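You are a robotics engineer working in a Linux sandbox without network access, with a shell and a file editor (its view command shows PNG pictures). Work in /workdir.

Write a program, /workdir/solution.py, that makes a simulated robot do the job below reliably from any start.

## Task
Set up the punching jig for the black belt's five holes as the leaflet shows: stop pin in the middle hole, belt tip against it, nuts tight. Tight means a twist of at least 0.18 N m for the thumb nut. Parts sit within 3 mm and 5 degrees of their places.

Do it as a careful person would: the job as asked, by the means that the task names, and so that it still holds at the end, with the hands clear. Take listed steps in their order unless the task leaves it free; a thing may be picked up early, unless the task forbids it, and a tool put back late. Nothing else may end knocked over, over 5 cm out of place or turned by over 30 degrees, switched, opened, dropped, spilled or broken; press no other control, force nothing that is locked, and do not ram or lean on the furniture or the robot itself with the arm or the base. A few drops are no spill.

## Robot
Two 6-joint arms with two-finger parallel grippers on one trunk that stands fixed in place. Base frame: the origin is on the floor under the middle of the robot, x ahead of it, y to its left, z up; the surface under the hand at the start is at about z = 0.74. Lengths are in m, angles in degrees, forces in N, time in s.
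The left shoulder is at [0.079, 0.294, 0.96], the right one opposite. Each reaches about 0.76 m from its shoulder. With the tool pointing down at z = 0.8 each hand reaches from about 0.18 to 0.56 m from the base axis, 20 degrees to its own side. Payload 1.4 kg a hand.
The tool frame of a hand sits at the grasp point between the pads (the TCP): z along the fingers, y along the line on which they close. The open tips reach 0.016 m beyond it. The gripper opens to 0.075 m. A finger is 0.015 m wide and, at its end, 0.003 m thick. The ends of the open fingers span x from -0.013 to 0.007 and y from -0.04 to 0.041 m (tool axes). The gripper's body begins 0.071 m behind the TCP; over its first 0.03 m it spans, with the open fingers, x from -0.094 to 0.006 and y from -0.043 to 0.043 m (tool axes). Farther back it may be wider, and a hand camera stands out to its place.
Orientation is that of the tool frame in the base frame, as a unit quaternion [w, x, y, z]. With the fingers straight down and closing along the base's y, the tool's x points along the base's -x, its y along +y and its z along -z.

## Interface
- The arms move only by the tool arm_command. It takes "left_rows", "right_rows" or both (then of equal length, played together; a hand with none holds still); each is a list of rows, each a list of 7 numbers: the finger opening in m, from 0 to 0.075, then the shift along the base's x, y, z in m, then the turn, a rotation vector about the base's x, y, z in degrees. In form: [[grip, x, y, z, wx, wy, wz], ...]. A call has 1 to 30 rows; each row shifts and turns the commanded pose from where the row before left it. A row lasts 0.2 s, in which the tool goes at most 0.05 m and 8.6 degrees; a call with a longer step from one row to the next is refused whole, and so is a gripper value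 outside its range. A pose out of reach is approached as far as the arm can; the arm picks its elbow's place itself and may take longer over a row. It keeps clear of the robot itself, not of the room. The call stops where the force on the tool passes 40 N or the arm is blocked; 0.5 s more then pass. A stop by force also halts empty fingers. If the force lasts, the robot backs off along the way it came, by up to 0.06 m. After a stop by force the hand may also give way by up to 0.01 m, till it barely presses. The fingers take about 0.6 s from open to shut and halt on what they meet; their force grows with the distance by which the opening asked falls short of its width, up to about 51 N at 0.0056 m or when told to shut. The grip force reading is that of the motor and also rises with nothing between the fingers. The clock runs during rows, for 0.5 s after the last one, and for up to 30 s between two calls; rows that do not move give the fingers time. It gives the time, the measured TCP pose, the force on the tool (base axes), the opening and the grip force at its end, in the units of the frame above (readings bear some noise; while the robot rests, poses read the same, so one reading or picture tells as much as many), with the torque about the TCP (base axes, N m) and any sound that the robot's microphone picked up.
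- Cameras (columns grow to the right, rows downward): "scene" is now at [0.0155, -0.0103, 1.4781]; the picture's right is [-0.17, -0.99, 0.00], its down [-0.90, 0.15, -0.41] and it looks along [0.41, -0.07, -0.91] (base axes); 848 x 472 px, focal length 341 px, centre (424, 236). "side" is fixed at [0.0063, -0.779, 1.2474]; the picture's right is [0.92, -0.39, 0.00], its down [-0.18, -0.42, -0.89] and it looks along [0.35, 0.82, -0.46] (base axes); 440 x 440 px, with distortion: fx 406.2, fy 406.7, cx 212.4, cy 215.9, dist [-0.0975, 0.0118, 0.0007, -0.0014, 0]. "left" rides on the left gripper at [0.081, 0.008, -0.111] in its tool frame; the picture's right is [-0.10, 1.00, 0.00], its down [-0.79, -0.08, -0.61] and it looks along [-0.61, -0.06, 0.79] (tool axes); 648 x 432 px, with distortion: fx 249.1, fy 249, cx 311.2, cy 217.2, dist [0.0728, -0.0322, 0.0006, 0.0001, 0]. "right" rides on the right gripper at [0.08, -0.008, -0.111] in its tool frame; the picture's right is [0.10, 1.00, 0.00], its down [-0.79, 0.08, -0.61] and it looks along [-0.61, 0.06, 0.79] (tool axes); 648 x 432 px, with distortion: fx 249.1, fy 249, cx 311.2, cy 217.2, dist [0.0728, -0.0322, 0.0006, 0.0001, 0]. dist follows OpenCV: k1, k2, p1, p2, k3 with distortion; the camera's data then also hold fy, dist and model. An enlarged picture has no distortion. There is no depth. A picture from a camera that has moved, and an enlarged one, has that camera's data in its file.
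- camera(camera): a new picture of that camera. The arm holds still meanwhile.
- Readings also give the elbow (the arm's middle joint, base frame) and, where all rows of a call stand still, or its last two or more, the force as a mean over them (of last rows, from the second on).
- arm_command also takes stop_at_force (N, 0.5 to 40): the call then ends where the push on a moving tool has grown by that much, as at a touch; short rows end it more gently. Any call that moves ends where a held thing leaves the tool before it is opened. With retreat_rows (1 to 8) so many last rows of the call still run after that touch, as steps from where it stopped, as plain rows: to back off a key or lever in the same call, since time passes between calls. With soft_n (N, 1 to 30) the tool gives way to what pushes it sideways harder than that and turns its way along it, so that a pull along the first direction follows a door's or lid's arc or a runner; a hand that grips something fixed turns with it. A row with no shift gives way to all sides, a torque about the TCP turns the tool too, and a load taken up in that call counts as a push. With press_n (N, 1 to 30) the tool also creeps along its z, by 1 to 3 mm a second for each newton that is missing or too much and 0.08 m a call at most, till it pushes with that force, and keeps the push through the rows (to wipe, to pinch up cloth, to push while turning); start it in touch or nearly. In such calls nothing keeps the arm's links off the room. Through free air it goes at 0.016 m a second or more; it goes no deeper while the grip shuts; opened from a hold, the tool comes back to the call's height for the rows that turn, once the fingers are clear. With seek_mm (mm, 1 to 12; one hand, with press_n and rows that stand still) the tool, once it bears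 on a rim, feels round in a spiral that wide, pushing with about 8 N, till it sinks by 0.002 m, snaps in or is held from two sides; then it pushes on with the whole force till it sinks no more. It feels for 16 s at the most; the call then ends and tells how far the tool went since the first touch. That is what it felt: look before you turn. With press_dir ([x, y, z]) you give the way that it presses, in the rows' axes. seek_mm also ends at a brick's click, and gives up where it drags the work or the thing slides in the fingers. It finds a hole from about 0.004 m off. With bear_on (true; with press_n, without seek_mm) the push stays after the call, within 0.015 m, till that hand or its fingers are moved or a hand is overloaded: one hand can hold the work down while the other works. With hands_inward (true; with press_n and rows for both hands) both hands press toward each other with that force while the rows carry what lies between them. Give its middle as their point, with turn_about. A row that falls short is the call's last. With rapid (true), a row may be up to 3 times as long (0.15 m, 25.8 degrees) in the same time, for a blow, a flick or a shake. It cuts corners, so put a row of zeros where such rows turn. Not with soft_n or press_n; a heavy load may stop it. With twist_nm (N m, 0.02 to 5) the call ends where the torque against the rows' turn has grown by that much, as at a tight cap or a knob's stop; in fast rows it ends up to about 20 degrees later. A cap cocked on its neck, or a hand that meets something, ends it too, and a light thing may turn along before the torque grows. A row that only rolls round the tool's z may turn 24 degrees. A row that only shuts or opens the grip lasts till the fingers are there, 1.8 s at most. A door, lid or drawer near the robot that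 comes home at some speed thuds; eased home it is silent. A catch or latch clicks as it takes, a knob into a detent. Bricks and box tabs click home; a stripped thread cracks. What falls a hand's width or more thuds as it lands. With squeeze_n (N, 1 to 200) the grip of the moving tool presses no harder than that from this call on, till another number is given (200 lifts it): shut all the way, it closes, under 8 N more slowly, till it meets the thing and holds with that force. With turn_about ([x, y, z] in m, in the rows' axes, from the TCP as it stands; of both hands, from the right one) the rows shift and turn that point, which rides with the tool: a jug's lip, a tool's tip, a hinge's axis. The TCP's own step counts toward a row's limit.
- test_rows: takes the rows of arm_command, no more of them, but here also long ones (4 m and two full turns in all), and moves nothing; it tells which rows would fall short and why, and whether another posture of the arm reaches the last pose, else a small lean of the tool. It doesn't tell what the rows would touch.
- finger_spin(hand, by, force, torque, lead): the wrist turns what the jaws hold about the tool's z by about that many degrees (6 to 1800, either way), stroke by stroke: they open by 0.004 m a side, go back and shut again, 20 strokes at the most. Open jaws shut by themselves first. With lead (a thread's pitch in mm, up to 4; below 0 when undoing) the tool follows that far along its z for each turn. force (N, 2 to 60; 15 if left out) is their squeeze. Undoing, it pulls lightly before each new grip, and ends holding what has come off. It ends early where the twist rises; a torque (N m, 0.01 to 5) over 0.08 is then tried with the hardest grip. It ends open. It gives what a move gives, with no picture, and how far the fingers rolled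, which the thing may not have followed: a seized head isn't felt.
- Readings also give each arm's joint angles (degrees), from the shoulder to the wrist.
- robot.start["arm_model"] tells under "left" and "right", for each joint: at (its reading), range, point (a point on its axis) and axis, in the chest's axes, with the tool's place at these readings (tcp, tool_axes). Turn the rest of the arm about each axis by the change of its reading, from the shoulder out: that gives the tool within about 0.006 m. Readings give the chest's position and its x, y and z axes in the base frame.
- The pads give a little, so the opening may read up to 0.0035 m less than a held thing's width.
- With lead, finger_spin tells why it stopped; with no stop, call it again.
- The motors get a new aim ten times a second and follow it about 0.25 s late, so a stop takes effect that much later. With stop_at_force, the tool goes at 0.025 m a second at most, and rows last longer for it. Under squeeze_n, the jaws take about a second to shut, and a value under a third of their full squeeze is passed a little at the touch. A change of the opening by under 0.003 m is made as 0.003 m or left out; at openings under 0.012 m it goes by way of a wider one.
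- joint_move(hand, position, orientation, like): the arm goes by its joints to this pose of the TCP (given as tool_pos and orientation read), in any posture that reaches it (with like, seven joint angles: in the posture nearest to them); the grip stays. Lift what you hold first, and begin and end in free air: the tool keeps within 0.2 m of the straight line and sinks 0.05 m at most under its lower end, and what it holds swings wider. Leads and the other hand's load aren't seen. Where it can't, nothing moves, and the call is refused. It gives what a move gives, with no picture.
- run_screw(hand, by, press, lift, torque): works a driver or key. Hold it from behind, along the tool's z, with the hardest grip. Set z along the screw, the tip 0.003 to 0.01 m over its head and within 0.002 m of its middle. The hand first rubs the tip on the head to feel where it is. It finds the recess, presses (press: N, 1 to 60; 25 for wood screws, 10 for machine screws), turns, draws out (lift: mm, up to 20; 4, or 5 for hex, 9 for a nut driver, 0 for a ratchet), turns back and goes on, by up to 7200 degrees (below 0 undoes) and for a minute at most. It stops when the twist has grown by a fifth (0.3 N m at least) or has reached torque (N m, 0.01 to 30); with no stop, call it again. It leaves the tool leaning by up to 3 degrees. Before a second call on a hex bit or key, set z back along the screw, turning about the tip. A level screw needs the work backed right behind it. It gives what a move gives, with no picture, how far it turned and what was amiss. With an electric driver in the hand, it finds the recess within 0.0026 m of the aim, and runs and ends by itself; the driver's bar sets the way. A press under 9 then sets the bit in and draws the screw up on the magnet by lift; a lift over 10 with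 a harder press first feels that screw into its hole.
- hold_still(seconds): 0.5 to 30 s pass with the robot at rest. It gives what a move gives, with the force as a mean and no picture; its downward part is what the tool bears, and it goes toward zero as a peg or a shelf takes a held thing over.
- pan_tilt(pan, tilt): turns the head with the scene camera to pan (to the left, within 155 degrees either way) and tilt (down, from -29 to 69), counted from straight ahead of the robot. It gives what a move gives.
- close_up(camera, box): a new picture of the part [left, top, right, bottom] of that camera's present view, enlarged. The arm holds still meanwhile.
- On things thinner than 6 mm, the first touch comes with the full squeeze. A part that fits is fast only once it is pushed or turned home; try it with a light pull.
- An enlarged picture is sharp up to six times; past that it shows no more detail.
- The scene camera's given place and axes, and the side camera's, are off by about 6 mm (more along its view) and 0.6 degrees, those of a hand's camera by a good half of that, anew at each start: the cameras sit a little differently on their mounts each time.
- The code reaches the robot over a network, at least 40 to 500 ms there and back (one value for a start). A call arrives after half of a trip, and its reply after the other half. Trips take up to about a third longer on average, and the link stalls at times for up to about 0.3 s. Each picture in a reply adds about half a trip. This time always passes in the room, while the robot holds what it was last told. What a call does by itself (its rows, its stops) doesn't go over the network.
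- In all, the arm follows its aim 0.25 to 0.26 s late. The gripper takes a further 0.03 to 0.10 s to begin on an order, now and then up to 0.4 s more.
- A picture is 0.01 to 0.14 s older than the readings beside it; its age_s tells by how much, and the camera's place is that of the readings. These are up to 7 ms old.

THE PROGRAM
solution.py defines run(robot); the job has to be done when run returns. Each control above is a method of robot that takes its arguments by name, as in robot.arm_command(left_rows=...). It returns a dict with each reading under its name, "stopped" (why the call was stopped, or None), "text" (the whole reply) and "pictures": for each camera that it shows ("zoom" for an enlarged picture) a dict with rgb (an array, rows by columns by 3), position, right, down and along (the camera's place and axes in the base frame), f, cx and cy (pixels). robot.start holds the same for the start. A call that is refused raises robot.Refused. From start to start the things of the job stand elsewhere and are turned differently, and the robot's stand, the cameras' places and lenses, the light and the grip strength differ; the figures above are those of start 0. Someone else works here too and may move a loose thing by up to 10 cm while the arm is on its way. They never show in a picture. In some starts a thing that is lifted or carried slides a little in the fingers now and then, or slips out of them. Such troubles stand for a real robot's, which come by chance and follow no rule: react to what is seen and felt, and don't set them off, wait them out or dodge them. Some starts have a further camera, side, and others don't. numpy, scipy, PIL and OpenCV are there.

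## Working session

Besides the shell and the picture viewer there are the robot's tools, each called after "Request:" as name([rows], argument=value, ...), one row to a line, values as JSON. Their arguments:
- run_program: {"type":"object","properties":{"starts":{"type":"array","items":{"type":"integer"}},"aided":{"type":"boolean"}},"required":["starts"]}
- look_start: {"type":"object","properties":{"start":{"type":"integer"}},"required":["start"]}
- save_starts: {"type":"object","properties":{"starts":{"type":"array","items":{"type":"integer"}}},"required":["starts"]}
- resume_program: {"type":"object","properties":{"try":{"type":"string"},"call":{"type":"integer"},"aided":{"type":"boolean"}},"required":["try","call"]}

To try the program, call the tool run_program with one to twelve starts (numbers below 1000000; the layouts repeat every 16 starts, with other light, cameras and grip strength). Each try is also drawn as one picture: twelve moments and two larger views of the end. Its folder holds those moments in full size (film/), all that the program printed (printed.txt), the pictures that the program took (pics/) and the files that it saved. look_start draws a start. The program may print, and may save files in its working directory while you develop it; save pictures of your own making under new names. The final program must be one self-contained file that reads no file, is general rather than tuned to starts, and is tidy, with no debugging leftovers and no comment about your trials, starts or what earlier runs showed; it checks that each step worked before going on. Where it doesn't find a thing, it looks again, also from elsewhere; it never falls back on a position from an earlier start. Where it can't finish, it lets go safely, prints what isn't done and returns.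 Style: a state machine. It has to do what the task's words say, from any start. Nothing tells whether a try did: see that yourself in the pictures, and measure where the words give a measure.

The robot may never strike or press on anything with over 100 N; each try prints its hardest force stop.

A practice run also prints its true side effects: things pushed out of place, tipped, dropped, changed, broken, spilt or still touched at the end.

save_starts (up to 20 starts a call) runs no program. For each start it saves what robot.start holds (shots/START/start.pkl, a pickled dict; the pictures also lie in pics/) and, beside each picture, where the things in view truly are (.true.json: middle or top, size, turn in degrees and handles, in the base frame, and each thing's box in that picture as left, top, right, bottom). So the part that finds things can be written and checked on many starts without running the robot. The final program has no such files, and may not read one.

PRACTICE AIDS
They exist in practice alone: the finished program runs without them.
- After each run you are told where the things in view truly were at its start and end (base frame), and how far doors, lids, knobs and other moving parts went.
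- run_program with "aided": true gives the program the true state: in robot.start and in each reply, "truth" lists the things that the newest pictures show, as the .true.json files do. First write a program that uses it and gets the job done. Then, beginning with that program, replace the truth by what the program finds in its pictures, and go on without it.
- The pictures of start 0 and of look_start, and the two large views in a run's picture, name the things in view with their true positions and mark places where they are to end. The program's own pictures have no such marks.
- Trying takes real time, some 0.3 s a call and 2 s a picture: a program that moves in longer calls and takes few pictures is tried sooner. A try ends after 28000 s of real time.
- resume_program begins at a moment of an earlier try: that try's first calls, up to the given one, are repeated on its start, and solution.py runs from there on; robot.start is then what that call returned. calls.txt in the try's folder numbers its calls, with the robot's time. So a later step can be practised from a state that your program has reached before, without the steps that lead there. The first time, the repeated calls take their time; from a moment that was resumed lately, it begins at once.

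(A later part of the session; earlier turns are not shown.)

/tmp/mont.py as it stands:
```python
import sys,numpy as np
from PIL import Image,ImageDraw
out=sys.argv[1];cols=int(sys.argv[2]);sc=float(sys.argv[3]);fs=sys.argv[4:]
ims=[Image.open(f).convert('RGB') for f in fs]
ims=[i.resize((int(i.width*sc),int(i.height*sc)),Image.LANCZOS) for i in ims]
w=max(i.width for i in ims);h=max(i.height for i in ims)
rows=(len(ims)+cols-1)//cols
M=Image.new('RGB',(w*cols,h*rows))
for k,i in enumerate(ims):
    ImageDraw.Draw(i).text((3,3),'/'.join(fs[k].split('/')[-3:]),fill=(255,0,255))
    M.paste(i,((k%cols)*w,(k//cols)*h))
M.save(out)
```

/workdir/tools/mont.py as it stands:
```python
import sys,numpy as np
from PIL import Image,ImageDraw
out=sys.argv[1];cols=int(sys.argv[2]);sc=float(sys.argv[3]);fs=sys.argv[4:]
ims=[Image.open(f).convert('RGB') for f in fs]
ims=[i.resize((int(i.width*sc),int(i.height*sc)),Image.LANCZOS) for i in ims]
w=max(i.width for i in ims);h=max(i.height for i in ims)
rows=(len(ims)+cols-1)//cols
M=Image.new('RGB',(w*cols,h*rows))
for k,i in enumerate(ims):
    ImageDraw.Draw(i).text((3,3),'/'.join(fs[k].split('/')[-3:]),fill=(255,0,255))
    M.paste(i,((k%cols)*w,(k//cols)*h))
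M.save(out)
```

Request:
run_program(starts=[209,210,211,212,213,214,215,218,219,221,222,223])

```text
start 209: the program ran to its end; ended at 1909 s after 1024 calls; force stops 0; side effects: none; picture: runs/045_start209/film.png
truly, at the start (base frame, m): punching pad middle [0.584, 0.36, 0.745], turned 162.0 degrees; stop pin middle [0.381, -0.285, 0.748], turned 100.0 degrees; pointed belt blank middle [0.312, -0.048, 0.77], turned -71.0 degrees; punch guide middle [0.291, 0.204, 0.754], turned 70.0 degrees; drive punch middle [0.52, -0.233, 0.782], turned -90.0 degrees; drive punch middle [0.52, -0.269, 0.782], turned -90.0 degrees; drive punch middle [0.52, -0.305, 0.782], turned -90.0 degrees; drive punch middle [0.52, -0.341, 0.782], turned -90.0 degrees; drive punch middle [0.52, -0.377, 0.782], turned -90.0 degrees; striking bar middle [0.508, 0.242, 0.749], turned 180.0 degrees; thumb nut middle [0.348, -0.248, 0.747], turned 101.0 degrees; thumb nut middle [0.284, -0.227, 0.747], turned -111.0 degrees; brass buckle prong middle [0.332, -0.554, 0.751], turned to -0.0 degrees (shut 0.0, open 75.0); leather washer middle [0.335, 0.433, 0.745], turned -90.0 degrees; leather washer middle [0.41, 0.433, 0.745], turned -90.0 degrees; brass buckle middle [0.337, -0.598, 0.744], turned -84.0 degrees
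truly, at the end (base frame, m): punching pad middle [0.444, -0.02, 0.755], turned 90.0 degrees; stop pin middle [0.445, 0.094, 0.765], turned -88.0 degrees; pointed belt blank middle [0.445, -0.04, 0.79], turned -90.0 degrees; punch guide middle [0.445, -0.02, 0.778], turned -90.0 degrees; drive punch middle [0.445, 0.025, 0.799], turned 106.0 degrees; drive punch middle [0.445, 0.003, 0.799], turned 106.0 degrees; drive punch middle [0.445, -0.02, 0.799], turned 105.0 degrees; drive punch middle [0.445, -0.041, 0.799], turned 105.0 degrees; drive punch middle [0.445, -0.063, 0.799], turned 105.0 degrees; striking bar middle [0.445, -0.02, 0.837], turned 90.0 degrees; thumb nut middle [0.414, -0.08, 0.799], turned 30.0 degrees; thumb nut middle [0.476, 0.04, 0.799], turned 155.0 degrees; brass buckle prong middle [0.332, -0.554, 0.751], turned to -0.0 degrees (shut 0.0, open 75.0); leather washer middle [0.335, 0.561, 0.745], turned -90.0 degrees; leather washer middle [0.335, 0.497, 0.745], turned -90.0 degrees; brass buckle middle [0.337, -0.598, 0.744], turned -84.0 degrees
truly, parts that move: brass buckle prong turns from 0 (shut) to 75 (open) degrees: -0 at the start, -0 to -0 on the way, -0 at the end
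approach: the striking bar is not where it was

start 210: the program ran to its end; ended at 1821 s after 1000 calls; force stops 0; side effects: none; picture: runs/045_start210/film.png
truly, at the start (base frame, m): punching pad middle [0.386, 0.077, 0.745], turned -88.0 degrees; stop pin middle [0.412, -0.364, 0.754], turned 172.0 degrees; pointed belt blank middle [0.29, -0.119, 0.77], turned -85.0 degrees; punch guide middle [0.256, 0.145, 0.754], turned 60.0 degrees; drive punch middle [0.47, -0.383, 0.782], turned -90.0 degrees; drive punch middle [0.47, -0.419, 0.782], turned -90.0 degrees; drive punch middle [0.47, -0.455, 0.782], turned -90.0 degrees; drive punch middle [0.47, -0.491, 0.782], turned -90.0 degrees; drive punch middle [0.47, -0.527, 0.782], turned -90.0 degrees; striking bar middle [0.49, 0.159, 0.749], turned -110.0 degrees; thumb nut middle [0.296, -0.332, 0.747], turned 166.0 degrees; thumb nut middle [0.315, -0.435, 0.747], turned 65.0 degrees; brass buckle prong middle [0.282, -0.704, 0.751], turned to -0.0 degrees (shut 0.0, open 75.0); leather washer middle [0.285, 0.283, 0.745], turned -90.0 degrees; leather washer middle [0.36, 0.283, 0.745], turned -90.0 degrees; brass buckle middle [0.287, -0.748, 0.744], turned -84.0 degrees
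truly, at the end (base frame, m): punching pad middle [0.395, -0.17, 0.755], turned -90.0 degrees; stop pin middle [0.395, -0.056, 0.765], turned 36.0 degrees; pointed belt blank middle [0.395, -0.19, 0.79], turned -90.0 degrees; punch guide middle [0.395, -0.17, 0.778], turned 90.0 degrees; drive punch middle [0.396, -0.126, 0.799], turned 104.0 degrees; drive punch middle [0.395, -0.148, 0.799], turned -60.0 degrees; drive punch middle [0.395, -0.17, 0.799], turned -75.0 degrees; drive punch middle [0.395, -0.192, 0.799], turned 104.0 degrees; drive punch middle [0.395, -0.214, 0.799], turned -45.0 degrees; striking bar middle [0.396, -0.17, 0.837], turned -90.0 degrees; thumb nut middle [0.426, -0.11, 0.799], turned 19.0 degrees; thumb nut middle [0.364, -0.23, 0.799], turned -20.0 degrees; leather washer middle [0.285, 0.475, 0.745], turned -90.0 degrees; maul bolt middle [0.375, 0.6, 0.803], turned -90.0 degrees; leather washer middle [0.285, 0.411, 0.745], turned -90.0 degrees; brass buckle prong middle [0.282, -0.704, 0.751], turned to -0.0 degrees (shut 0.0, open 75.0)
truly, parts that move: brass buckle prong turns from 0 (shut) to 75 (open) degrees: -0 at the start, -0 to -0 on the way, -0 at the end
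carry: the left arm was stopped: stopped in row 4 (left hand): the held thing left the tool; the commanded pose is now the measured one
carry: the left arm was stopped: stopped in row 4 (left hand): the held thing left the tool; the commanded pose is now the measured one

start 211: the program ran to its end; ended at 1519 s after 980 calls; force stops 0; side effects: none; picture: runs/045_start211/film.png
truly, at the start (base frame, m): punching pad middle [0.473, 0.151, 0.745], turned 93.0 degrees; stop pin middle [0.542, -0.257, 0.754], turned 89.0 degrees; pointed belt blank middle [0.297, -0.201, 0.77], turned -89.0 degrees; punch guide middle [0.3, 0.127, 0.754], turned -125.0 degrees; drive punch middle [0.52, -0.333, 0.782], turned -90.0 degrees; drive punch middle [0.52, -0.369, 0.782], turned -90.0 degrees; drive punch middle [0.52, -0.405, 0.782], turned -90.0 degrees; drive punch middle [0.52, -0.441, 0.782], turned -90.0 degrees; drive punch middle [0.52, -0.477, 0.782], turned -90.0 degrees; striking bar middle [0.56, 0.059, 0.749], turned 61.0 degrees; thumb nut middle [0.354, -0.192, 0.747], turned 102.0 degrees; thumb nut middle [0.34, -0.411, 0.747], turned 119.0 degrees; brass buckle prong middle [0.332, -0.654, 0.751], turned to -0.0 degrees (shut 0.0, open 75.0); brass buckle middle [0.337, -0.698, 0.744], turned -84.0 degrees; leather washer middle [0.335, 0.333, 0.745], turned -90.0 degrees; belt keeper middle [0.455, -0.67, 0.747], turned -75.0 degrees
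truly, at the end (base frame, m): punching pad middle [0.445, -0.12, 0.755], turned 90.0 degrees; stop pin middle [0.445, -0.006, 0.765], turned -45.0 degrees; pointed belt blank middle [0.445, -0.14, 0.79], turned -90.0 degrees; punch guide middle [0.445, -0.12, 0.778], turned -90.0 degrees; drive punch middle [0.445, -0.076, 0.799], turned 104.0 degrees; drive punch middle [0.445, -0.098, 0.799], turned 104.0 degrees; drive punch middle [0.445, -0.12, 0.799], turned 104.0 degrees; drive punch middle [0.445, -0.142, 0.799], turned -59.0 degrees; drive punch middle [0.445, -0.164, 0.799], turned -58.0 degrees; striking bar middle [0.445, -0.121, 0.837], turned -90.0 degrees; thumb nut middle [0.476, -0.06, 0.799], turned -94.0 degrees; thumb nut middle [0.414, -0.18, 0.799], turned 36.0 degrees; leather washer middle [0.335, 0.525, 0.745], turned -90.0 degrees; leather washer middle [0.335, 0.461, 0.745], turned -90.0 degrees; brass buckle prong middle [0.332, -0.654, 0.751], turned to -0.0 degrees (shut 0.0, open 75.0); brass buckle middle [0.337, -0.698, 0.744], turned -84.0 degrees
truly, parts that move: brass buckle prong turns from 0 (shut) to 75 (open) degrees: -0 at the start, -0 to -0 on the way, -0 at the end

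start 212: the program ran to its end; ended at 1702 s after 991 calls; force stops 0; side effects: none; picture: runs/045_start212/film.png
truly, at the start (base frame, m): punching pad middle [0.453, 0.325, 0.745], turned -168.0 degrees; stop pin middle [0.323, -0.096, 0.754], turned -23.0 degrees; pointed belt blank middle [0.254, 0.01, 0.77], turned -96.0 degrees; punch guide middle [0.317, 0.251, 0.754], turned -83.0 degrees; drive punch middle [0.47, -0.233, 0.782], turned -90.0 degrees; drive punch middle [0.47, -0.269, 0.782], turned -90.0 degrees; drive punch middle [0.47, -0.305, 0.782], turned -90.0 degrees; drive punch middle [0.47, -0.341, 0.782], turned -90.0 degrees; drive punch middle [0.47, -0.377, 0.782], turned -90.0 degrees; striking bar middle [0.507, 0.087, 0.749], turned 71.0 degrees; thumb nut middle [0.179, -0.148, 0.747], turned 133.0 degrees; thumb nut middle [0.373, -0.341, 0.747], turned -81.0 degrees; leather washer middle [0.36, 0.433, 0.745], turned -90.0 degrees; leather washer middle [0.285, 0.433, 0.745], turned -90.0 degrees; brass pommel middle [0.435, 0.433, 0.749], turned -90.0 degrees; leather washer middle [0.36, 0.497, 0.745], turned -90.0 degrees
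truly, at the end (base frame, m): punching pad middle [0.395, -0.02, 0.755], turned 90.0 degrees; stop pin middle [0.395, 0.094, 0.765], turned 37.0 degrees; pointed belt blank middle [0.395, -0.04, 0.79], turned -90.0 degrees; punch guide middle [0.395, -0.019, 0.778], turned -90.0 degrees; drive punch middle [0.395, 0.025, 0.799], turned 120.0 degrees; drive punch middle [0.395, 0.003, 0.799], turned 120.0 degrees; drive punch middle [0.395, -0.02, 0.799], turned 121.0 degrees; drive punch middle [0.395, -0.042, 0.799], turned 105.0 degrees; drive punch middle [0.395, -0.063, 0.799], turned 105.0 degrees; striking bar middle [0.395, -0.019, 0.837], turned -90.0 degrees; thumb nut middle [0.364, -0.08, 0.799], turned -101.0 degrees; thumb nut middle [0.426, 0.04, 0.799], turned -49.0 degrees; brass buckle prong middle [0.282, -0.554, 0.751], turned to -0.0 degrees (shut 0.0, open 75.0); leather washer middle [0.285, 0.561, 0.745], turned -90.0 degrees; leather washer middle [0.285, 0.497, 0.745], turned -90.0 degrees; brass buckle middle [0.287, -0.598, 0.744], turned -84.0 degrees
truly, parts that move: brass buckle prong turns from 0 (shut) to 75 (open) degrees: -0 at the start, -0 to -0 on the way, -0 at the end
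grasp: the left arm was stopped: stopped in row 5 (left hand): the held thing left the tool; the commanded pose is now the measured one

start 213: the program ran to its end; ended at 3702 s after 2587 calls; force stops 0; side effects: none; picture: runs/045_start213/film.png
truly, at the start (base frame, m): punching pad middle [0.55, 0.32, 0.745], turned -20.0 degrees; stop pin middle [0.484, -0.214, 0.754], turned -52.0 degrees; pointed belt blank middle [0.242, -0.071, 0.77], turned -85.0 degrees; punch guide middle [0.33, 0.174, 0.754], turned 5.0 degrees; drive punch middle [0.47, -0.283, 0.782], turned -90.0 degrees; drive punch middle [0.47, -0.319, 0.782], turned -90.0 degrees; drive punch middle [0.47, -0.355, 0.782], turned -90.0 degrees; drive punch middle [0.47, -0.391, 0.782], turned -90.0 degrees; drive punch middle [0.47, -0.427, 0.782], turned -90.0 degrees; striking bar middle [0.481, 0.199, 0.749], turned 27.0 degrees; thumb nut middle [0.286, -0.261, 0.747], turned -145.0 degrees; thumb nut middle [0.403, -0.362, 0.747], turned -6.0 degrees; brass buckle prong middle [0.282, -0.604, 0.751], turned to -0.0 degrees (shut 0.0, open 75.0); leather washer middle [0.36, 0.383, 0.745], turned -90.0 degrees; leather washer middle [0.285, 0.383, 0.745], turned -90.0 degrees; brass pommel middle [0.435, 0.383, 0.749], turned -90.0 degrees
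truly, at the end (base frame, m): punching pad middle [0.395, -0.071, 0.755], turned -90.0 degrees; stop pin middle [0.395, 0.044, 0.765], turned 144.0 degrees; pointed belt blank middle [0.298, -0.078, 0.752], turned -87.0 degrees; punch guide middle [0.33, 0.174, 0.754], turned 5.0 degrees; drive punch middle [0.47, -0.283, 0.782], turned -90.0 degrees; drive punch middle [0.47, -0.319, 0.782], turned -90.0 degrees; drive punch middle [0.47, -0.355, 0.782], turned -90.0 degrees; drive punch middle [0.47, -0.391, 0.782], turned -90.0 degrees; drive punch middle [0.47, -0.427, 0.782], turned -90.0 degrees; striking bar middle [0.481, 0.199, 0.749], turned 27.0 degrees; thumb nut middle [0.286, -0.261, 0.747], turned -145.0 degrees; thumb nut middle [0.403, -0.362, 0.747], turned -6.0 degrees; brass buckle prong middle [0.282, -0.604, 0.751], turned to -0.0 degrees (shut 0.0, open 75.0); leather washer middle [0.285, 0.575, 0.745], turned -90.0 degrees; leather washer middle [0.285, 0.511, 0.745], turned -90.0 degrees; brass buckle middle [0.287, -0.648, 0.744], turned -84.0 degrees
truly, parts that move: brass buckle prong turns from 0 (shut) to 75 (open) degrees: -0 at the start, -0 to -0 on the way, -0 at the end
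carry: the right arm was stopped: stopped in row 6 (right hand): the held thing left the tool; the commanded pose is now the measured one
scout: the belt is not to be seen
scout: the belt is not to be seen
scout: the belt is not to be seen
scout: the belt is not to be seen
scout: the belt is not to be seen
scout: the belt is not to be seen
scout: the belt is not to be seen
scout: the belt is not to be seen
scout: the belt is not to be seen
scout: the belt is not to be seen
scout: the belt is not to be seen
scout: the belt is not to be seen
scout: the belt is not to be seen
scout: the belt is not to be seen
scout: the belt is not to be seen
not done: placing the belt
not done: placing the guide
not done: placing the thumb nut
not done: placing the thumb nut
not done: placing the punch
not done: placing the punch
not done: placing the punch
not done: placing the punch
not done: placing the punch
not done: placing the striking bar

start 214: the program ran to its end; ended at 1648 s after 973 calls; force stops 0; side effects: none; picture: runs/045_start214/film.png
truly, at the start (base frame, m): punching pad middle [0.529, 0.256, 0.745], turned 159.0 degrees; stop pin middle [0.539, -0.197, 0.754], turned 135.0 degrees; pointed belt blank middle [0.252, -0.105, 0.77], turned 91.0 degrees; punch guide middle [0.297, 0.203, 0.754], turned 122.0 degrees; drive punch middle [0.47, -0.283, 0.782], turned -90.0 degrees; drive punch middle [0.47, -0.319, 0.782], turned -90.0 degrees; drive punch middle [0.47, -0.355, 0.782], turned -90.0 degrees; drive punch middle [0.47, -0.391, 0.782], turned -90.0 degrees; drive punch middle [0.47, -0.427, 0.782], turned -90.0 degrees; striking bar middle [0.455, 0.143, 0.749], turned 135.0 degrees; thumb nut middle [0.27, -0.314,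 0.747], turned 129.0 degrees; thumb nut middle [0.362, -0.445, 0.747], turned -104.0 degrees; brass buckle prong middle [0.282, -0.604, 0.751], turned to -0.0 degrees (shut 0.0, open 75.0); brass buckle middle [0.287, -0.648, 0.744], turned -84.0 degrees; belt keeper middle [0.405, -0.62, 0.747], turned -75.0 degrees; leather washer middle [0.285, 0.383, 0.745], turned -90.0 degrees
truly, at the end (base frame, m): punching pad middle [0.395, -0.07, 0.755], turned 90.0 degrees; stop pin middle [0.395, 0.044, 0.765], turned -12.0 degrees; pointed belt blank middle [0.395, -0.09, 0.79], turned -90.0 degrees; punch guide middle [0.395, -0.07, 0.778], turned 90.0 degrees; drive punch middle [0.395, -0.026, 0.799], turned 121.0 degrees; drive punch middle [0.395, -0.048, 0.799], turned 120.0 degrees; drive punch middle [0.395, -0.07, 0.799], turned 105.0 degrees; drive punch middle [0.395, -0.092, 0.799], turned 104.0 degrees; drive punch middle [0.395, -0.114, 0.799], turned -45.0 degrees; striking bar middle [0.396, -0.069, 0.837], turned 90.0 degrees; thumb nut middle [0.426, -0.01, 0.799], turned 24.0 degrees; thumb nut middle [0.364, -0.13, 0.799], turned 140.0 degrees; brass buckle prong middle [0.282, -0.604, 0.751], turned to -0.0 degrees (shut 0.0, open 75.0); leather washer middle [0.285, 0.511, 0.745], turned -90.0 degrees; leather washer middle [0.285, 0.575, 0.745], turned -90.0 degrees; brass buckle middle [0.287, -0.648, 0.744], turned -84.0 degrees
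truly, parts that move: brass buckle prong turns from 0 (shut) to 75 (open) degrees: -0 at the start, -0 to -0 on the way, -0 at the end

start 215: the program ran to its end; ended at 1552 s after 1000 calls; force stops 0; side effects: none; picture: runs/045_start215/film.png
truly, at the start (base frame, m): punching pad middle [0.466, 0.227, 0.745], turned 22.0 degrees; stop pin middle [0.377, -0.163, 0.748], turned -177.0 degrees; pointed belt blank middle [0.25, 0.007, 0.77], turned -95.0 degrees; punch guide middle [0.259, 0.293, 0.754], turned -72.0 degrees; drive punch middle [0.47, -0.183, 0.782], turned -90.0 degrees; drive punch middle [0.47, -0.219, 0.782], turned -90.0 degrees; drive punch middle [0.47, -0.255, 0.782], turned -90.0 degrees; drive punch middle [0.47, -0.291, 0.782], turned -90.0 degrees; drive punch middle [0.47, -0.327, 0.782], turned -90.0 degrees; striking bar middle [0.52, 0.388, 0.749], turned 40.0 degrees; thumb nut middle [0.293, -0.182, 0.747], turned 180.0 degrees; thumb nut middle [0.356, -0.314, 0.747], turned -175.0 degrees; brass buckle prong middle [0.282, -0.504, 0.751], turned to -0.0 degrees (shut 0.0, open 75.0); brass buckle middle [0.287, -0.548, 0.744], turned -84.0 degrees; belt keeper middle [0.405, -0.52, 0.747], turned -75.0 degrees; leather washer middle [0.285, 0.483, 0.745], turned -90.0 degrees
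truly, at the end (base frame, m): punching pad middle [0.395, 0.03, 0.755], turned -90.0 degrees; stop pin middle [0.395, 0.144, 0.765], turned 157.0 degrees; pointed belt blank middle [0.395, 0.01, 0.79], turned -90.0 degrees; punch guide middle [0.395, 0.031, 0.778], turned -90.0 degrees; drive punch middle [0.395, 0.074, 0.799], turned 120.0 degrees; drive punch middle [0.395, 0.052, 0.799], turned -90.0 degrees; drive punch middle [0.395, 0.03, 0.799], turned 120.0 degrees; drive punch middle [0.395, 0.008, 0.799], turned -90.0 degrees; drive punch middle [0.395, -0.014, 0.799], turned 120.0 degrees; striking bar middle [0.395, 0.031, 0.837], turned -90.0 degrees; thumb nut middle [0.426, 0.09, 0.799], turned 165.0 degrees; thumb nut middle [0.364, -0.03, 0.799], turned 134.0 degrees; brass buckle prong middle [0.282, -0.504, 0.751], turned to -0.0 degrees (shut 0.0, open 75.0); leather washer middle [0.285, 0.547, 0.745], turned -90.0 degrees; brass buckle middle [0.287, -0.548, 0.744], turned -84.0 degrees; leather washer middle [0.285, 0.611, 0.745], turned -90.0 degrees
truly, parts that move: brass buckle prong turns from 0 (shut) to 75 (open) degrees: -0 at the start, -0 to -0 on the way, -0 at the end
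approach: the guide is not where it was

start 218: the program ran to its end; ended at 1418 s after 976 calls; force stops 0; side effects: none; picture: runs/045_start218/film.png
truly, at the start (base frame, m): punching pad middle [0.456, 0.126, 0.745], turned -142.0 degrees; stop pin middle [0.368, -0.416, 0.754], turned -1.0 degrees; pointed belt blank middle [0.581, -0.47, 0.77], turned 131.0 degrees; punch guide middle [0.251, -0.057, 0.754], turned -100.0 degrees; drive punch middle [0.47, -0.333, 0.782], turned -90.0 degrees; drive punch middle [0.47, -0.369, 0.782], turned -90.0 degrees; drive punch middle [0.47, -0.405, 0.782], turned -90.0 degrees; drive punch middle [0.47, -0.441, 0.782], turned -90.0 degrees; drive punch middle [0.47, -0.477, 0.782], turned -90.0 degrees; striking bar middle [0.484, 0.231, 0.749], turned -151.0 degrees; thumb nut middle [0.188, -0.232, 0.747], turned -122.0 degrees; thumb nut middle [0.374, -0.46, 0.747], turned 106.0 degrees; brass buckle prong middle [0.282, -0.654, 0.751], turned to -0.0 degrees (shut 0.0, open 75.0); brass buckle middle [0.287, -0.698, 0.744], turned -84.0 degrees; leather washer middle [0.285, 0.333, 0.745], turned -90.0 degrees; leather washer middle [0.36, 0.333, 0.745], turned -90.0 degrees
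truly, at the end (base frame, m): punching pad middle [0.395, -0.121, 0.755], turned 90.0 degrees; stop pin middle [0.395, -0.006, 0.765], turned -119.0 degrees; pointed belt blank middle [0.395, -0.14, 0.79], turned -90.0 degrees; punch guide middle [0.395, -0.12, 0.778], turned -90.0 degrees; drive punch middle [0.395, -0.076, 0.799], turned 106.0 degrees; drive punch middle [0.395, -0.098, 0.799], turned 105.0 degrees; drive punch middle [0.395, -0.12, 0.799], turned 105.0 degrees; drive punch middle [0.395, -0.142, 0.799], turned -59.0 degrees; drive punch middle [0.395, -0.164, 0.799], turned -44.0 degrees; striking bar middle [0.395, -0.12, 0.837], turned 90.0 degrees; thumb nut middle [0.364, -0.18, 0.799], turned -42.0 degrees; thumb nut middle [0.426, -0.06, 0.799], turned -43.0 degrees; leather washer middle [0.285, 0.525, 0.745], turned -90.0 degrees; leather washer middle [0.285, 0.461, 0.745], turned -90.0 degrees; brass buckle prong middle [0.282, -0.654, 0.751], turned to -0.0 degrees (shut 0.0, open 75.0); brass buckle middle [0.287, -0.698, 0.744], turned -84.0 degrees
truly, parts that move: brass buckle prong turns from 0 (shut) to 75 (open) degrees: -0 at the start, -0 to -0 on the way, -0 at the end

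start 219: the program ran to its end; ended at 1807 s after 1076 calls; force stops 0; side effects: none; picture: runs/045_start219/film.png
truly, at the start (base frame, m): punching pad middle [0.538, 0.075, 0.745], turned -102.0 degrees; stop pin middle [0.47, -0.252, 0.748], turned -89.0 degrees; pointed belt blank middle [0.332, -0.029, 0.77], turned -100.0 degrees; punch guide middle [0.287, 0.197, 0.754], turned 105.0 degrees; drive punch middle [0.52, -0.233, 0.782], turned -90.0 degrees; drive punch middle [0.52, -0.269, 0.782], turned -90.0 degrees; drive punch middle [0.52, -0.305, 0.782], turned -90.0 degrees; drive punch middle [0.52, -0.341, 0.782], turned -90.0 degrees; drive punch middle [0.52, -0.377, 0.782], turned -90.0 degrees; striking bar middle [0.472, 0.266, 0.749], turned 137.0 degrees; thumb nut middle [0.364, -0.251, 0.747], turned -56.0 degrees; thumb nut middle [0.245, -0.249, 0.747], turned 77.0 degrees; brass buckle prong middle [0.332, -0.554, 0.751], turned to -0.0 degrees (shut 0.0, open 75.0); brass buckle middle [0.337, -0.598, 0.744], turned -84.0 degrees; belt keeper middle [0.455, -0.57, 0.747], turned -75.0 degrees; leather washer middle [0.335, 0.433, 0.745], turned -90.0 degrees
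truly, at the end (base frame, m): punching pad middle [0.446, -0.019, 0.755], turned 90.0 degrees; stop pin middle [0.445, 0.094, 0.765], turned -133.0 degrees; pointed belt blank middle [0.446, -0.04, 0.79], turned -90.0 degrees; punch guide middle [0.445, -0.02, 0.778], turned 90.0 degrees; drive punch middle [0.445, 0.024, 0.799], turned 120.0 degrees; drive punch middle [0.445, 0.002, 0.799], turned 120.0 degrees; drive punch middle [0.445, -0.02, 0.799], turned 120.0 degrees; drive punch middle [0.445, -0.042, 0.799], turned 120.0 degrees; drive punch middle [0.445, -0.064, 0.799], turned 105.0 degrees; striking bar middle [0.446, -0.021, 0.837], turned 90.0 degrees; thumb nut middle [0.476, 0.04, 0.799], turned -67.0 degrees; thumb nut middle [0.414, -0.08, 0.799], turned -56.0 degrees; brass buckle prong middle [0.332, -0.554, 0.751], turned to -0.0 degrees (shut 0.0, open 75.0); brass buckle middle [0.337, -0.598, 0.744], turned -84.0 degrees; leather washer middle [0.335, 0.561, 0.745], turned -90.0 degrees; leather washer middle [0.335, 0.497, 0.745], turned -90.0 degrees
truly, parts that move: brass buckle prong turns from 0 (shut) to 75 (open) degrees: -0 at the start, -0 to -0 on the way, -0 at the end
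approach: the striking bar is not where it was

start 221: the program ran to its end; ended at 1749 s after 1027 calls; force stops 0; side effects: none; picture: runs/045_start221/film.png
truly, at the start (base frame, m): punching pad middle [0.526, 0.142, 0.745], turned -88.0 degrees; stop pin middle [0.488, -0.391, 0.754], turned 11.0 degrees; pointed belt blank middle [0.317, -0.132, 0.77], turned -106.0 degrees; punch guide middle [0.35, 0.094, 0.754], turned -93.0 degrees; drive punch middle [0.57, -0.333, 0.782], turned -90.0 degrees; drive punch middle [0.57, -0.369, 0.782], turned -90.0 degrees; drive punch middle [0.57, -0.405, 0.782], turned -90.0 degrees; drive punch middle [0.57, -0.441, 0.782], turned -90.0 degrees; drive punch middle [0.57, -0.477, 0.782], turned -90.0 degrees; striking bar middle [0.578, 0.115, 0.749], turned -91.0 degrees; thumb nut middle [0.422, -0.148, 0.747], turned -169.0 degrees; thumb nut middle [0.32, -0.433, 0.747], turned 164.0 degrees; brass buckle prong middle [0.382, -0.654, 0.751], turned to -0.0 degrees (shut 0.0, open 75.0); brass buckle middle [0.387, -0.698, 0.744], turned -84.0 degrees; leather washer middle [0.385, 0.333, 0.745], turned -90.0 degrees; belt keeper middle [0.505, -0.67, 0.747], turned -75.0 degrees
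truly, at the end (base frame, m): punching pad middle [0.496, -0.12, 0.755], turned -90.0 degrees; stop pin middle [0.495, -0.006, 0.765], turned -96.0 degrees; pointed belt blank middle [0.495, -0.14, 0.79], turned -90.0 degrees; punch guide middle [0.495, -0.121, 0.778], turned -90.0 degrees; drive punch middle [0.495, -0.076, 0.799], turned -59.0 degrees; drive punch middle [0.495, -0.098, 0.799], turned 45.0 degrees; drive punch middle [0.495, -0.12, 0.799], turned 45.0 degrees; drive punch middle [0.495, -0.143, 0.799], turned 30.0 degrees; drive punch middle [0.495, -0.164, 0.799], turned 45.0 degrees; striking bar middle [0.495, -0.12, 0.837], turned -90.0 degrees; thumb nut middle [0.526, -0.06, 0.799], turned 177.0 degrees; thumb nut middle [0.464, -0.18, 0.799], turned 80.0 degrees; leather washer middle [0.385, 0.525, 0.745], turned -90.0 degrees; brass buckle prong middle [0.382, -0.654, 0.751], turned to -0.0 degrees (shut 0.0, open 75.0); leather washer middle [0.385, 0.461, 0.745], turned -90.0 degrees; brass buckle middle [0.387, -0.698, 0.744], turned -84.0 degrees
truly, parts that move: brass buckle prong turns from 0 (shut) to 75 (open) degrees: -0 at the start, -0 to -0 on the way, -0 at the end

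start 222: the program ran to its end; ended at 1486 s after 927 calls; force stops 0; side effects: none; picture: runs/045_start222/film.png
truly, at the start (base frame, m): punching pad middle [0.482, 0.05, 0.745], turned 101.0 degrees; stop pin middle [0.25, -0.144, 0.754], turned -117.0 degrees; pointed belt blank middle [0.221, 0.007, 0.77], turned -74.0 degrees; punch guide middle [0.331, 0.273, 0.754], turned 160.0 degrees; drive punch middle [0.47, -0.233, 0.782], turned -90.0 degrees; drive punch middle [0.47, -0.269, 0.782], turned -90.0 degrees; drive punch middle [0.47, -0.305, 0.782], turned -90.0 degrees; drive punch middle [0.47, -0.341, 0.782], turned -90.0 degrees; drive punch middle [0.47, -0.377, 0.782], turned -90.0 degrees; striking bar middle [0.485, 0.293, 0.749], turned -34.0 degrees; thumb nut middle [0.286, -0.257, 0.747], turned 36.0 degrees; thumb nut middle [0.187, -0.26, 0.747], turned -59.0 degrees; punching leaflet middle [0.667, -0.068, 0.873], turned -77.0 degrees; leather washer middle [0.285, 0.433, 0.745], turned -90.0 degrees; leather washer middle [0.36, 0.433, 0.745], turned -90.0 degrees; brass pommel middle [0.435, 0.433, 0.749], turned -90.0 degrees
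truly, at the end (base frame, m): punching pad middle [0.395, -0.02, 0.755], turned 90.0 degrees; stop pin middle [0.395, 0.094, 0.765], turned -100.0 degrees; pointed belt blank middle [0.395, -0.04, 0.79], turned -90.0 degrees; punch guide middle [0.395, -0.021, 0.778], turned 90.0 degrees; drive punch middle [0.395, 0.024, 0.799], turned 120.0 degrees; drive punch middle [0.395, 0.002, 0.799], turned 120.0 degrees; drive punch middle [0.395, -0.021, 0.799], turned 120.0 degrees; drive punch middle [0.395, -0.042, 0.799], turned 105.0 degrees; drive punch middle [0.395, -0.064, 0.799], turned 120.0 degrees; striking bar middle [0.395, -0.02, 0.837], turned -90.0 degrees; thumb nut middle [0.426, 0.04, 0.799], turned -22.0 degrees; thumb nut middle [0.364, -0.08, 0.799], turned 50.0 degrees; brass buckle prong middle [0.282, -0.554, 0.751], turned to -0.0 degrees (shut 0.0, open 75.0); leather washer middle [0.285, 0.561, 0.745], turned -90.0 degrees; brass buckle middle [0.287, -0.598, 0.744], turned -84.0 degrees; leather washer middle [0.285, 0.625, 0.745], turned -90.0 degrees
truly, parts that move: brass buckle prong turns from 0 (shut) to 75 (open) degrees: -0 at the start, -0 to -0 on the way, -0 at the end

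start 223: the program ran to its end; ended at 1439 s after 959 calls; force stops 0; side effects: none; picture: runs/045_start223/film.png
truly, at the start (base frame, m): punching pad middle [0.603, 0.074, 0.745], turned -65.0 degrees; stop pin middle [0.429, -0.249, 0.754], turned 14.0 degrees; pointed belt blank middle [0.319, -0.12, 0.77], turned -89.0 degrees; punch guide middle [0.361, 0.178, 0.754], turned -69.0 degrees; drive punch middle [0.57, -0.283, 0.782], turned -90.0 degrees; drive punch middle [0.57, -0.319, 0.782], turned -90.0 degrees; drive punch middle [0.57, -0.355, 0.782], turned -90.0 degrees; drive punch middle [0.57, -0.391, 0.782], turned -90.0 degrees; drive punch middle [0.57, -0.427, 0.782], turned -90.0 degrees; striking bar middle [0.61, 0.291, 0.749], turned 115.0 degrees; thumb nut middle [0.382, -0.19, 0.747], turned 37.0 degrees; thumb nut middle [0.345, -0.346, 0.747], turned 47.0 degrees; brass buckle prong middle [0.382, -0.604, 0.751], turned to -0.0 degrees (shut 0.0, open 75.0); brass buckle middle [0.387, -0.648, 0.744], turned -84.0 degrees; belt keeper middle [0.505, -0.62, 0.747], turned -75.0 degrees; leather washer middle [0.385, 0.383, 0.745], turned -90.0 degrees
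truly, at the end (base frame, m): punching pad middle [0.495, -0.07, 0.755], turned -90.0 degrees; stop pin middle [0.495, 0.044, 0.765], turned 28.0 degrees; pointed belt blank middle [0.495, -0.09, 0.79], turned -90.0 degrees; punch guide middle [0.495, -0.07, 0.778], turned -90.0 degrees; drive punch middle [0.57, -0.283, 0.782], turned -90.0 degrees; drive punch middle [0.57, -0.319, 0.782], turned -90.0 degrees; drive punch middle [0.57, -0.355, 0.782], turned -90.0 degrees; drive punch middle [0.57, -0.391, 0.782], turned -90.0 degrees; drive punch middle [0.57, -0.427, 0.782], turned -90.0 degrees; striking bar middle [0.61, 0.291, 0.749], turned 115.0 degrees; thumb nut middle [0.526, -0.01, 0.799], turned 34.0 degrees; thumb nut middle [0.435, -0.275, 0.747], turned 15.0 degrees; brass buckle prong middle [0.382, -0.604, 0.751], turned to -0.0 degrees (shut 0.0, open 75.0); leather washer middle [0.385, 0.511, 0.745], turned -90.0 degrees; leather washer middle [0.385, 0.575, 0.745], turned -90.0 degrees; brass buckle middle [0.387, -0.648, 0.744], turned -84.0 degrees
truly, parts that move: brass buckle prong turns from 0 (shut) to 75 (open) degrees: -0 at the start, -0 to -0 on the way, -0 at the end
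carry: the right arm was stopped: stopped in row 7 (right hand): the held thing left the tool; the commanded pose is now the measured one
start_thread: the thumb nut does not catch the thread
start_thread: the thumb nut does not catch the thread
start_thread: the thumb nut does not catch the thread
start_thread: the thumb nut does not catch the thread
start_thread: the thumb nut does not catch the thread
start_thread: the thumb nut does not catch the thread
start_thread: the thumb nut does not catch the thread
start_thread: the thumb nut does not catch the thread
start_thread: the thumb nut does not catch the thread
start_thread: the thumb nut does not catch the thread
start_thread: the thumb nut does not catch the thread
start_thread: the thumb nut does not catch the thread
not done: placing the thumb nut
not done: placing the punch
not done: placing the punch
not done: placing the punch
not done: placing the punch
not done: placing the punch
not done: placing the striking bar
```

```bash
cd /workdir; awk '$1>520 && $1<800' runs/045_start223/debug.txt | grep -v "step\|settle\| jig \| finger " | cut -c1-190 | head -90
```

```text
521   fit 142 H nut q0.61 289 [ 0.51 -0.75 -1.03 -3.14 -3.07 -0.02]
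527   fit 144 H nut q0.62 286 [-0.   -0.02  0.   -0.01  0.05 -0.  ]
530   fit 146 H nut q0.62 286 [ 0.   -0.02 -0.03 -0.03  0.02  0.  ]
530 == insert thumb nut t=891
537   lower -> -4.1 off [-0.64 -0.31 -4.07]
537 == start_thread thumb nut t=900
542    TROUBLE the thumb nut does not catch the thread
542 == recover thumb nut t=907
542 == carry thumb nut t=907
544 == align thumb nut t=910
546   fit 148 H nut q0.61 291 [ 0.11 -0.01 -0.16  0.    0.03  0.  ]
550   fit 150 H nut q0.63 286 [-0.13  0.04  0.23 -0.11 -0.06 -0.  ]
553   fit 152 H nut q0.63 285 [-0.03  0.06  0.04 -0.09 -0.05  0.  ]
559   fit 154 H nut q0.63 286 [-0.03  0.02  0.04 -0.05 -0.01 -0.  ]
563 == insert thumb nut t=928
569   lower -> -3.6 off [-1.36  0.5  -3.62]
569 == start_thread thumb nut t=936
574    TROUBLE the thumb nut does not catch the thread
574 == recover thumb nut t=942
574 == carry thumb nut t=942
577 == align thumb nut t=946
579   fit 156 H nut q0.62 289 [ 0.02 -0.01 -0.03  0.32  0.36  0.  ]
584   fit 158 H nut q0.62 287 [ 0.04 -0.06 -0.02 -0.03  0.01 -0.  ]
584 == insert thumb nut t=951
590   lower -> -3.8 off [ 0.15 -0.47 -3.78]
590 == start_thread thumb nut t=959
595    TROUBLE the thumb nut does not catch the thread
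595 == recover thumb nut t=966
595 == carry thumb nut t=966
598 == insert thumb nut t=973
612   lower -> -1.1 off [ 0.18 -0.15 -0.72]
612 == release thumb nut t=989
615 == survey thumb nut t=994
621   fit 159 S belt q0.85 194 [ 0.36  0.36  0.01  0.03 -0.02 -0.01]
621   fit 160 S nut q0.00 0 [0. 0. 0. 0. 0. 0.]
621 == plan thumb nut t=1003
623    plan right tilt -0 pinch [0.  0.  1.5] open 0.04 final True [ 5. 47. 91. 42. -0. -5.] [ 22.  55.  63.  62.  -0. -22.]
623 == approach thumb nut t=1003
626   fit 162 H nut q0.63 202 [-0.63  0.56 -3.29 -0.2  -0.06  0.23]
626   fit 163 H nut q0.65 203 [-0.51  0.57 -3.48 -0.17 -0.04  0.11]
626   fit 164 H nut q0.64 202 [-0.71  0.56 -3.14 -0.15 -0.08  0.21]
632   fit 165 H nut q0.64 274 [ 0.43 -0.21  0.1  -0.26 -0.11  0.  ]
632 == grasp thumb nut t=1024
638   lower -> 0.8 off [-0.22  0.18  1.43]
641   fit 166 H nut q0.56 188 [ 0.31 -0.06 -1.06 -0.05 -0.3   0.  ]
641    grip 0.0242 59.0 None Tz -0.05
641 == carry thumb nut t=1034
644 == align thumb nut t=1040
646   fit 168 H nut q0.64 289 [ 1.14  0.09 -1.7   0.02 -3.44 -0.02]
652   fit 170 H nut q0.65 288 [ 0.01 -0.01  0.01  0.03 -0.18 -0.  ]
652 == insert thumb nut t=1046
658   lower -> -3.4 off [-0.83 -0.75 -3.42]
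658 == start_thread thumb nut t=1054
663    TROUBLE the thumb nut does not catch the thread
663 == recover thumb nut t=1060
663 == carry thumb nut t=1060
665 == align thumb nut t=1064
667   fit 172 H nut q0.67 291 [ 0.28  0.   -0.4   0.02 -0.51 -0.  ]
671   fit 174 H nut q0.65 289 [-0.13  0.02  0.21  0.01 -0.08  0.  ]
671 == insert thumb nut t=1067
677   lower -> -4.8 off [-0.15 -0.4  -4.81]
677 == start_thread thumb nut t=1076
682    TROUBLE the thumb nut does not catch the thread
682 == recover thumb nut t=1082
682 == carry thumb nut t=1082
685 == align thumb nut t=1086
687   fit 176 H nut q0.66 289 [-0.06  0.03  0.13  0.02  0.8  -0.  ]
691   fit 178 H nut q0.66 289 [ 0.1  -0.04 -0.2   0.02 -0.21 -0.  ]
691 == insert thumb nut t=1090
698   lower -> -4.8 off [ 0.72 -0.44 -4.79]
698 == start_thread thumb nut t=1100
703    TROUBLE the thumb nut does not catch the thread
703 == recover thumb nut t=1106
703 == carry thumb nut t=1106
706 == insert thumb nut t=1112
721   lower -> -2.4 off [ 0.17 -0.09 -2.24]
721 == release thumb nut t=1129
724 == survey thumb nut t=1134
730   fit 179 S belt q0.85 194 [ 0.37  0.35  0.01  0.03 -0.02 -0.01]
730   fit 180 S nut q0.00 0 [0. 0. 0. 0. 0. 0.]
730 == plan thumb nut t=1143
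732    plan right tilt -0 pinch [0.  0.  1.5] open 0.04 final True [ 5. 47. 91. 42. -0. -5.] [26. 55. 63. 63. -0. 20.]
732 == approach thumb nut t=1143
736   fit 182 H nut q0.65 206 [-1.4  -0.57 -3.29 -0.21 -0.06  0.1 ]
736   fit 183 H nut q0.65 205 [-1.37 -0.58 -3.33 -0.23 -0.04  0.07]
736   fit 184 H nut q0.64 203 [-1.52 -0.56 -3.1  -0.22 -0.05  0.07]
740   fit 185 H nut q0.64 277 [ 0.56 -0.17 -0.25 -0.19 -0.08  0.  ]
740 == grasp thumb nut t=1163
746   lower -> 1.6 off [ 0.13 -0.37  1.99]
749   fit 186 H nut q0.56 197 [ 0.1  -0.11 -4.63 -0.05 -1.32  0.01]
```

```bash
cd /workdir && awk '$1>440 && $1<525' runs/045_start223/debug.txt | grep -v "step\|settle\| jig \| finger " | cut -c1-190 | tail -32; cd runs/045_start223/fits; ls | grep nut | sed -n 12,40p | tr '\n' ' '; python /workdir/tools/mont.py /tmp/m.png 3 0.8 {135,136,137,138,139,140,142,162,165,182}_nut.jpg 2>&1 | tail -1
```

```text
469   fit 126 H nut q0.76 205 [-0.02 -2.72 -0.11 -0.08  0.1  -0.  ]
469   fit 127 H nut q0.77 205 [-0.17 -2.73  0.16 -0.06  0.13  0.  ]
469   fit 128 H nut q0.76 205 [ 0.07 -2.71 -0.27 -0.05  0.09  0.  ]
474   fit 129 H nut q0.72 275 [ 0.35 -0.3   0.73 -0.36 -0.3  -0.  ]
475 == grasp thumb nut t=818
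479   lower -> 0.3 off [-0.67 -0.88  0.31]
482   fit 130 H nut q0.74 185 [-0.01  0.03 -0.07 -0.13 -0.33 -0.  ]
482    grip 0.0242 59.0 None Tz 0.02
482 == carry thumb nut t=826
484    TROUBLE the right arm was stopped: stopped in row 7 (right hand): the held thing left the tool; the commanded pose is now the measured one
484 == recover thumb nut t=830
487 == survey thumb nut t=835
492   fit 131 S belt q0.85 194 [ 0.41  0.33  0.01  0.03 -0.02 -0.02]
493   fit 133 S nut q0.02 197 [ 1.19 -0.06  0.13  0.    0.    0.  ]
494   fit 134 S nut q0.18 192 [-7.83  2.25 -1.27 -0.01 -0.05 -0.  ]
494   guesses thumb nut ['0.70@0.345,-0.342', '0.70@0.464,-0.123'] -> None
495   fit 135 S nut q0.81 193 [ 1.12 -0.14 -1.62  0.63  1.76 -0.01]
495   guesses thumb nut ['0.77@0.435,-0.265', '0.75@0.438,-0.266', '0.67@0.435,-0.264', '0.67@0.432,-0.263', '0.66@0.435,-0.265'] -> [ 0.44 -0.26  0.75]
495 == plan thumb nut t=842
497    plan right tilt -0 pinch [0.  0.  1.5] open 0.04 final True [ 5. 47. 91. 42. -0. -5.] [ 19.  49.  73.  57.  -0. -64.]
497 == approach thumb nut t=842
501   fit 136 H nut q0.64 203 [ 0.48 -2.52 -3.26 -0.25 -0.04  0.15]
501   fit 137 H nut q0.64 204 [ 0.37 -2.52 -3.06 -0.31 -0.04  0.01]
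501   fit 138 H nut q0.63 203 [ 0.37 -2.52 -3.07 -0.24 -0.06  0.13]
507   fit 139 H nut q0.64 275 [ 0.15  0.67 -0.15 -0.27 -0.18  0.  ]
507 == grasp thumb nut t=866
514   lower -> 0.8 off [-0.29  0.36  1.6 ]
517   fit 140 H nut q0.56 188 [ 0.1  -0.04 -1.12 -0.07 -0.11 -0.  ]
517    grip 0.0242 59.2 None Tz 0.0
517 == carry thumb nut t=877
519 == align thumb nut t=883
521   fit 142 H nut q0.61 289 [ 0.51 -0.75 -1.03 -3.14 -3.07 -0.02]
116_nut.jpg 118_nut.jpg 119_nut.jpg 120_nut.jpg 122_nut.jpg 126_nut.jpg 127_nut.jpg 128_nut.jpg 129_nut.jpg 130_nut.jpg 133_nut.jpg 134_nut.jpg 135_nut.jpg 136_nut.jpg 137_nut.jpg 138_nut.jpg 139_nut.jpg 140_nut.jpg 142_nut.jpg 144_nut.jpg 146_nut.jpg 148_nut.jpg 150_nut.jpg 152_nut.jpg 154_nut.jpg 156_nut.jpg 158_nut.jpg 162_nut.jpg 163_nut.jpg 
```

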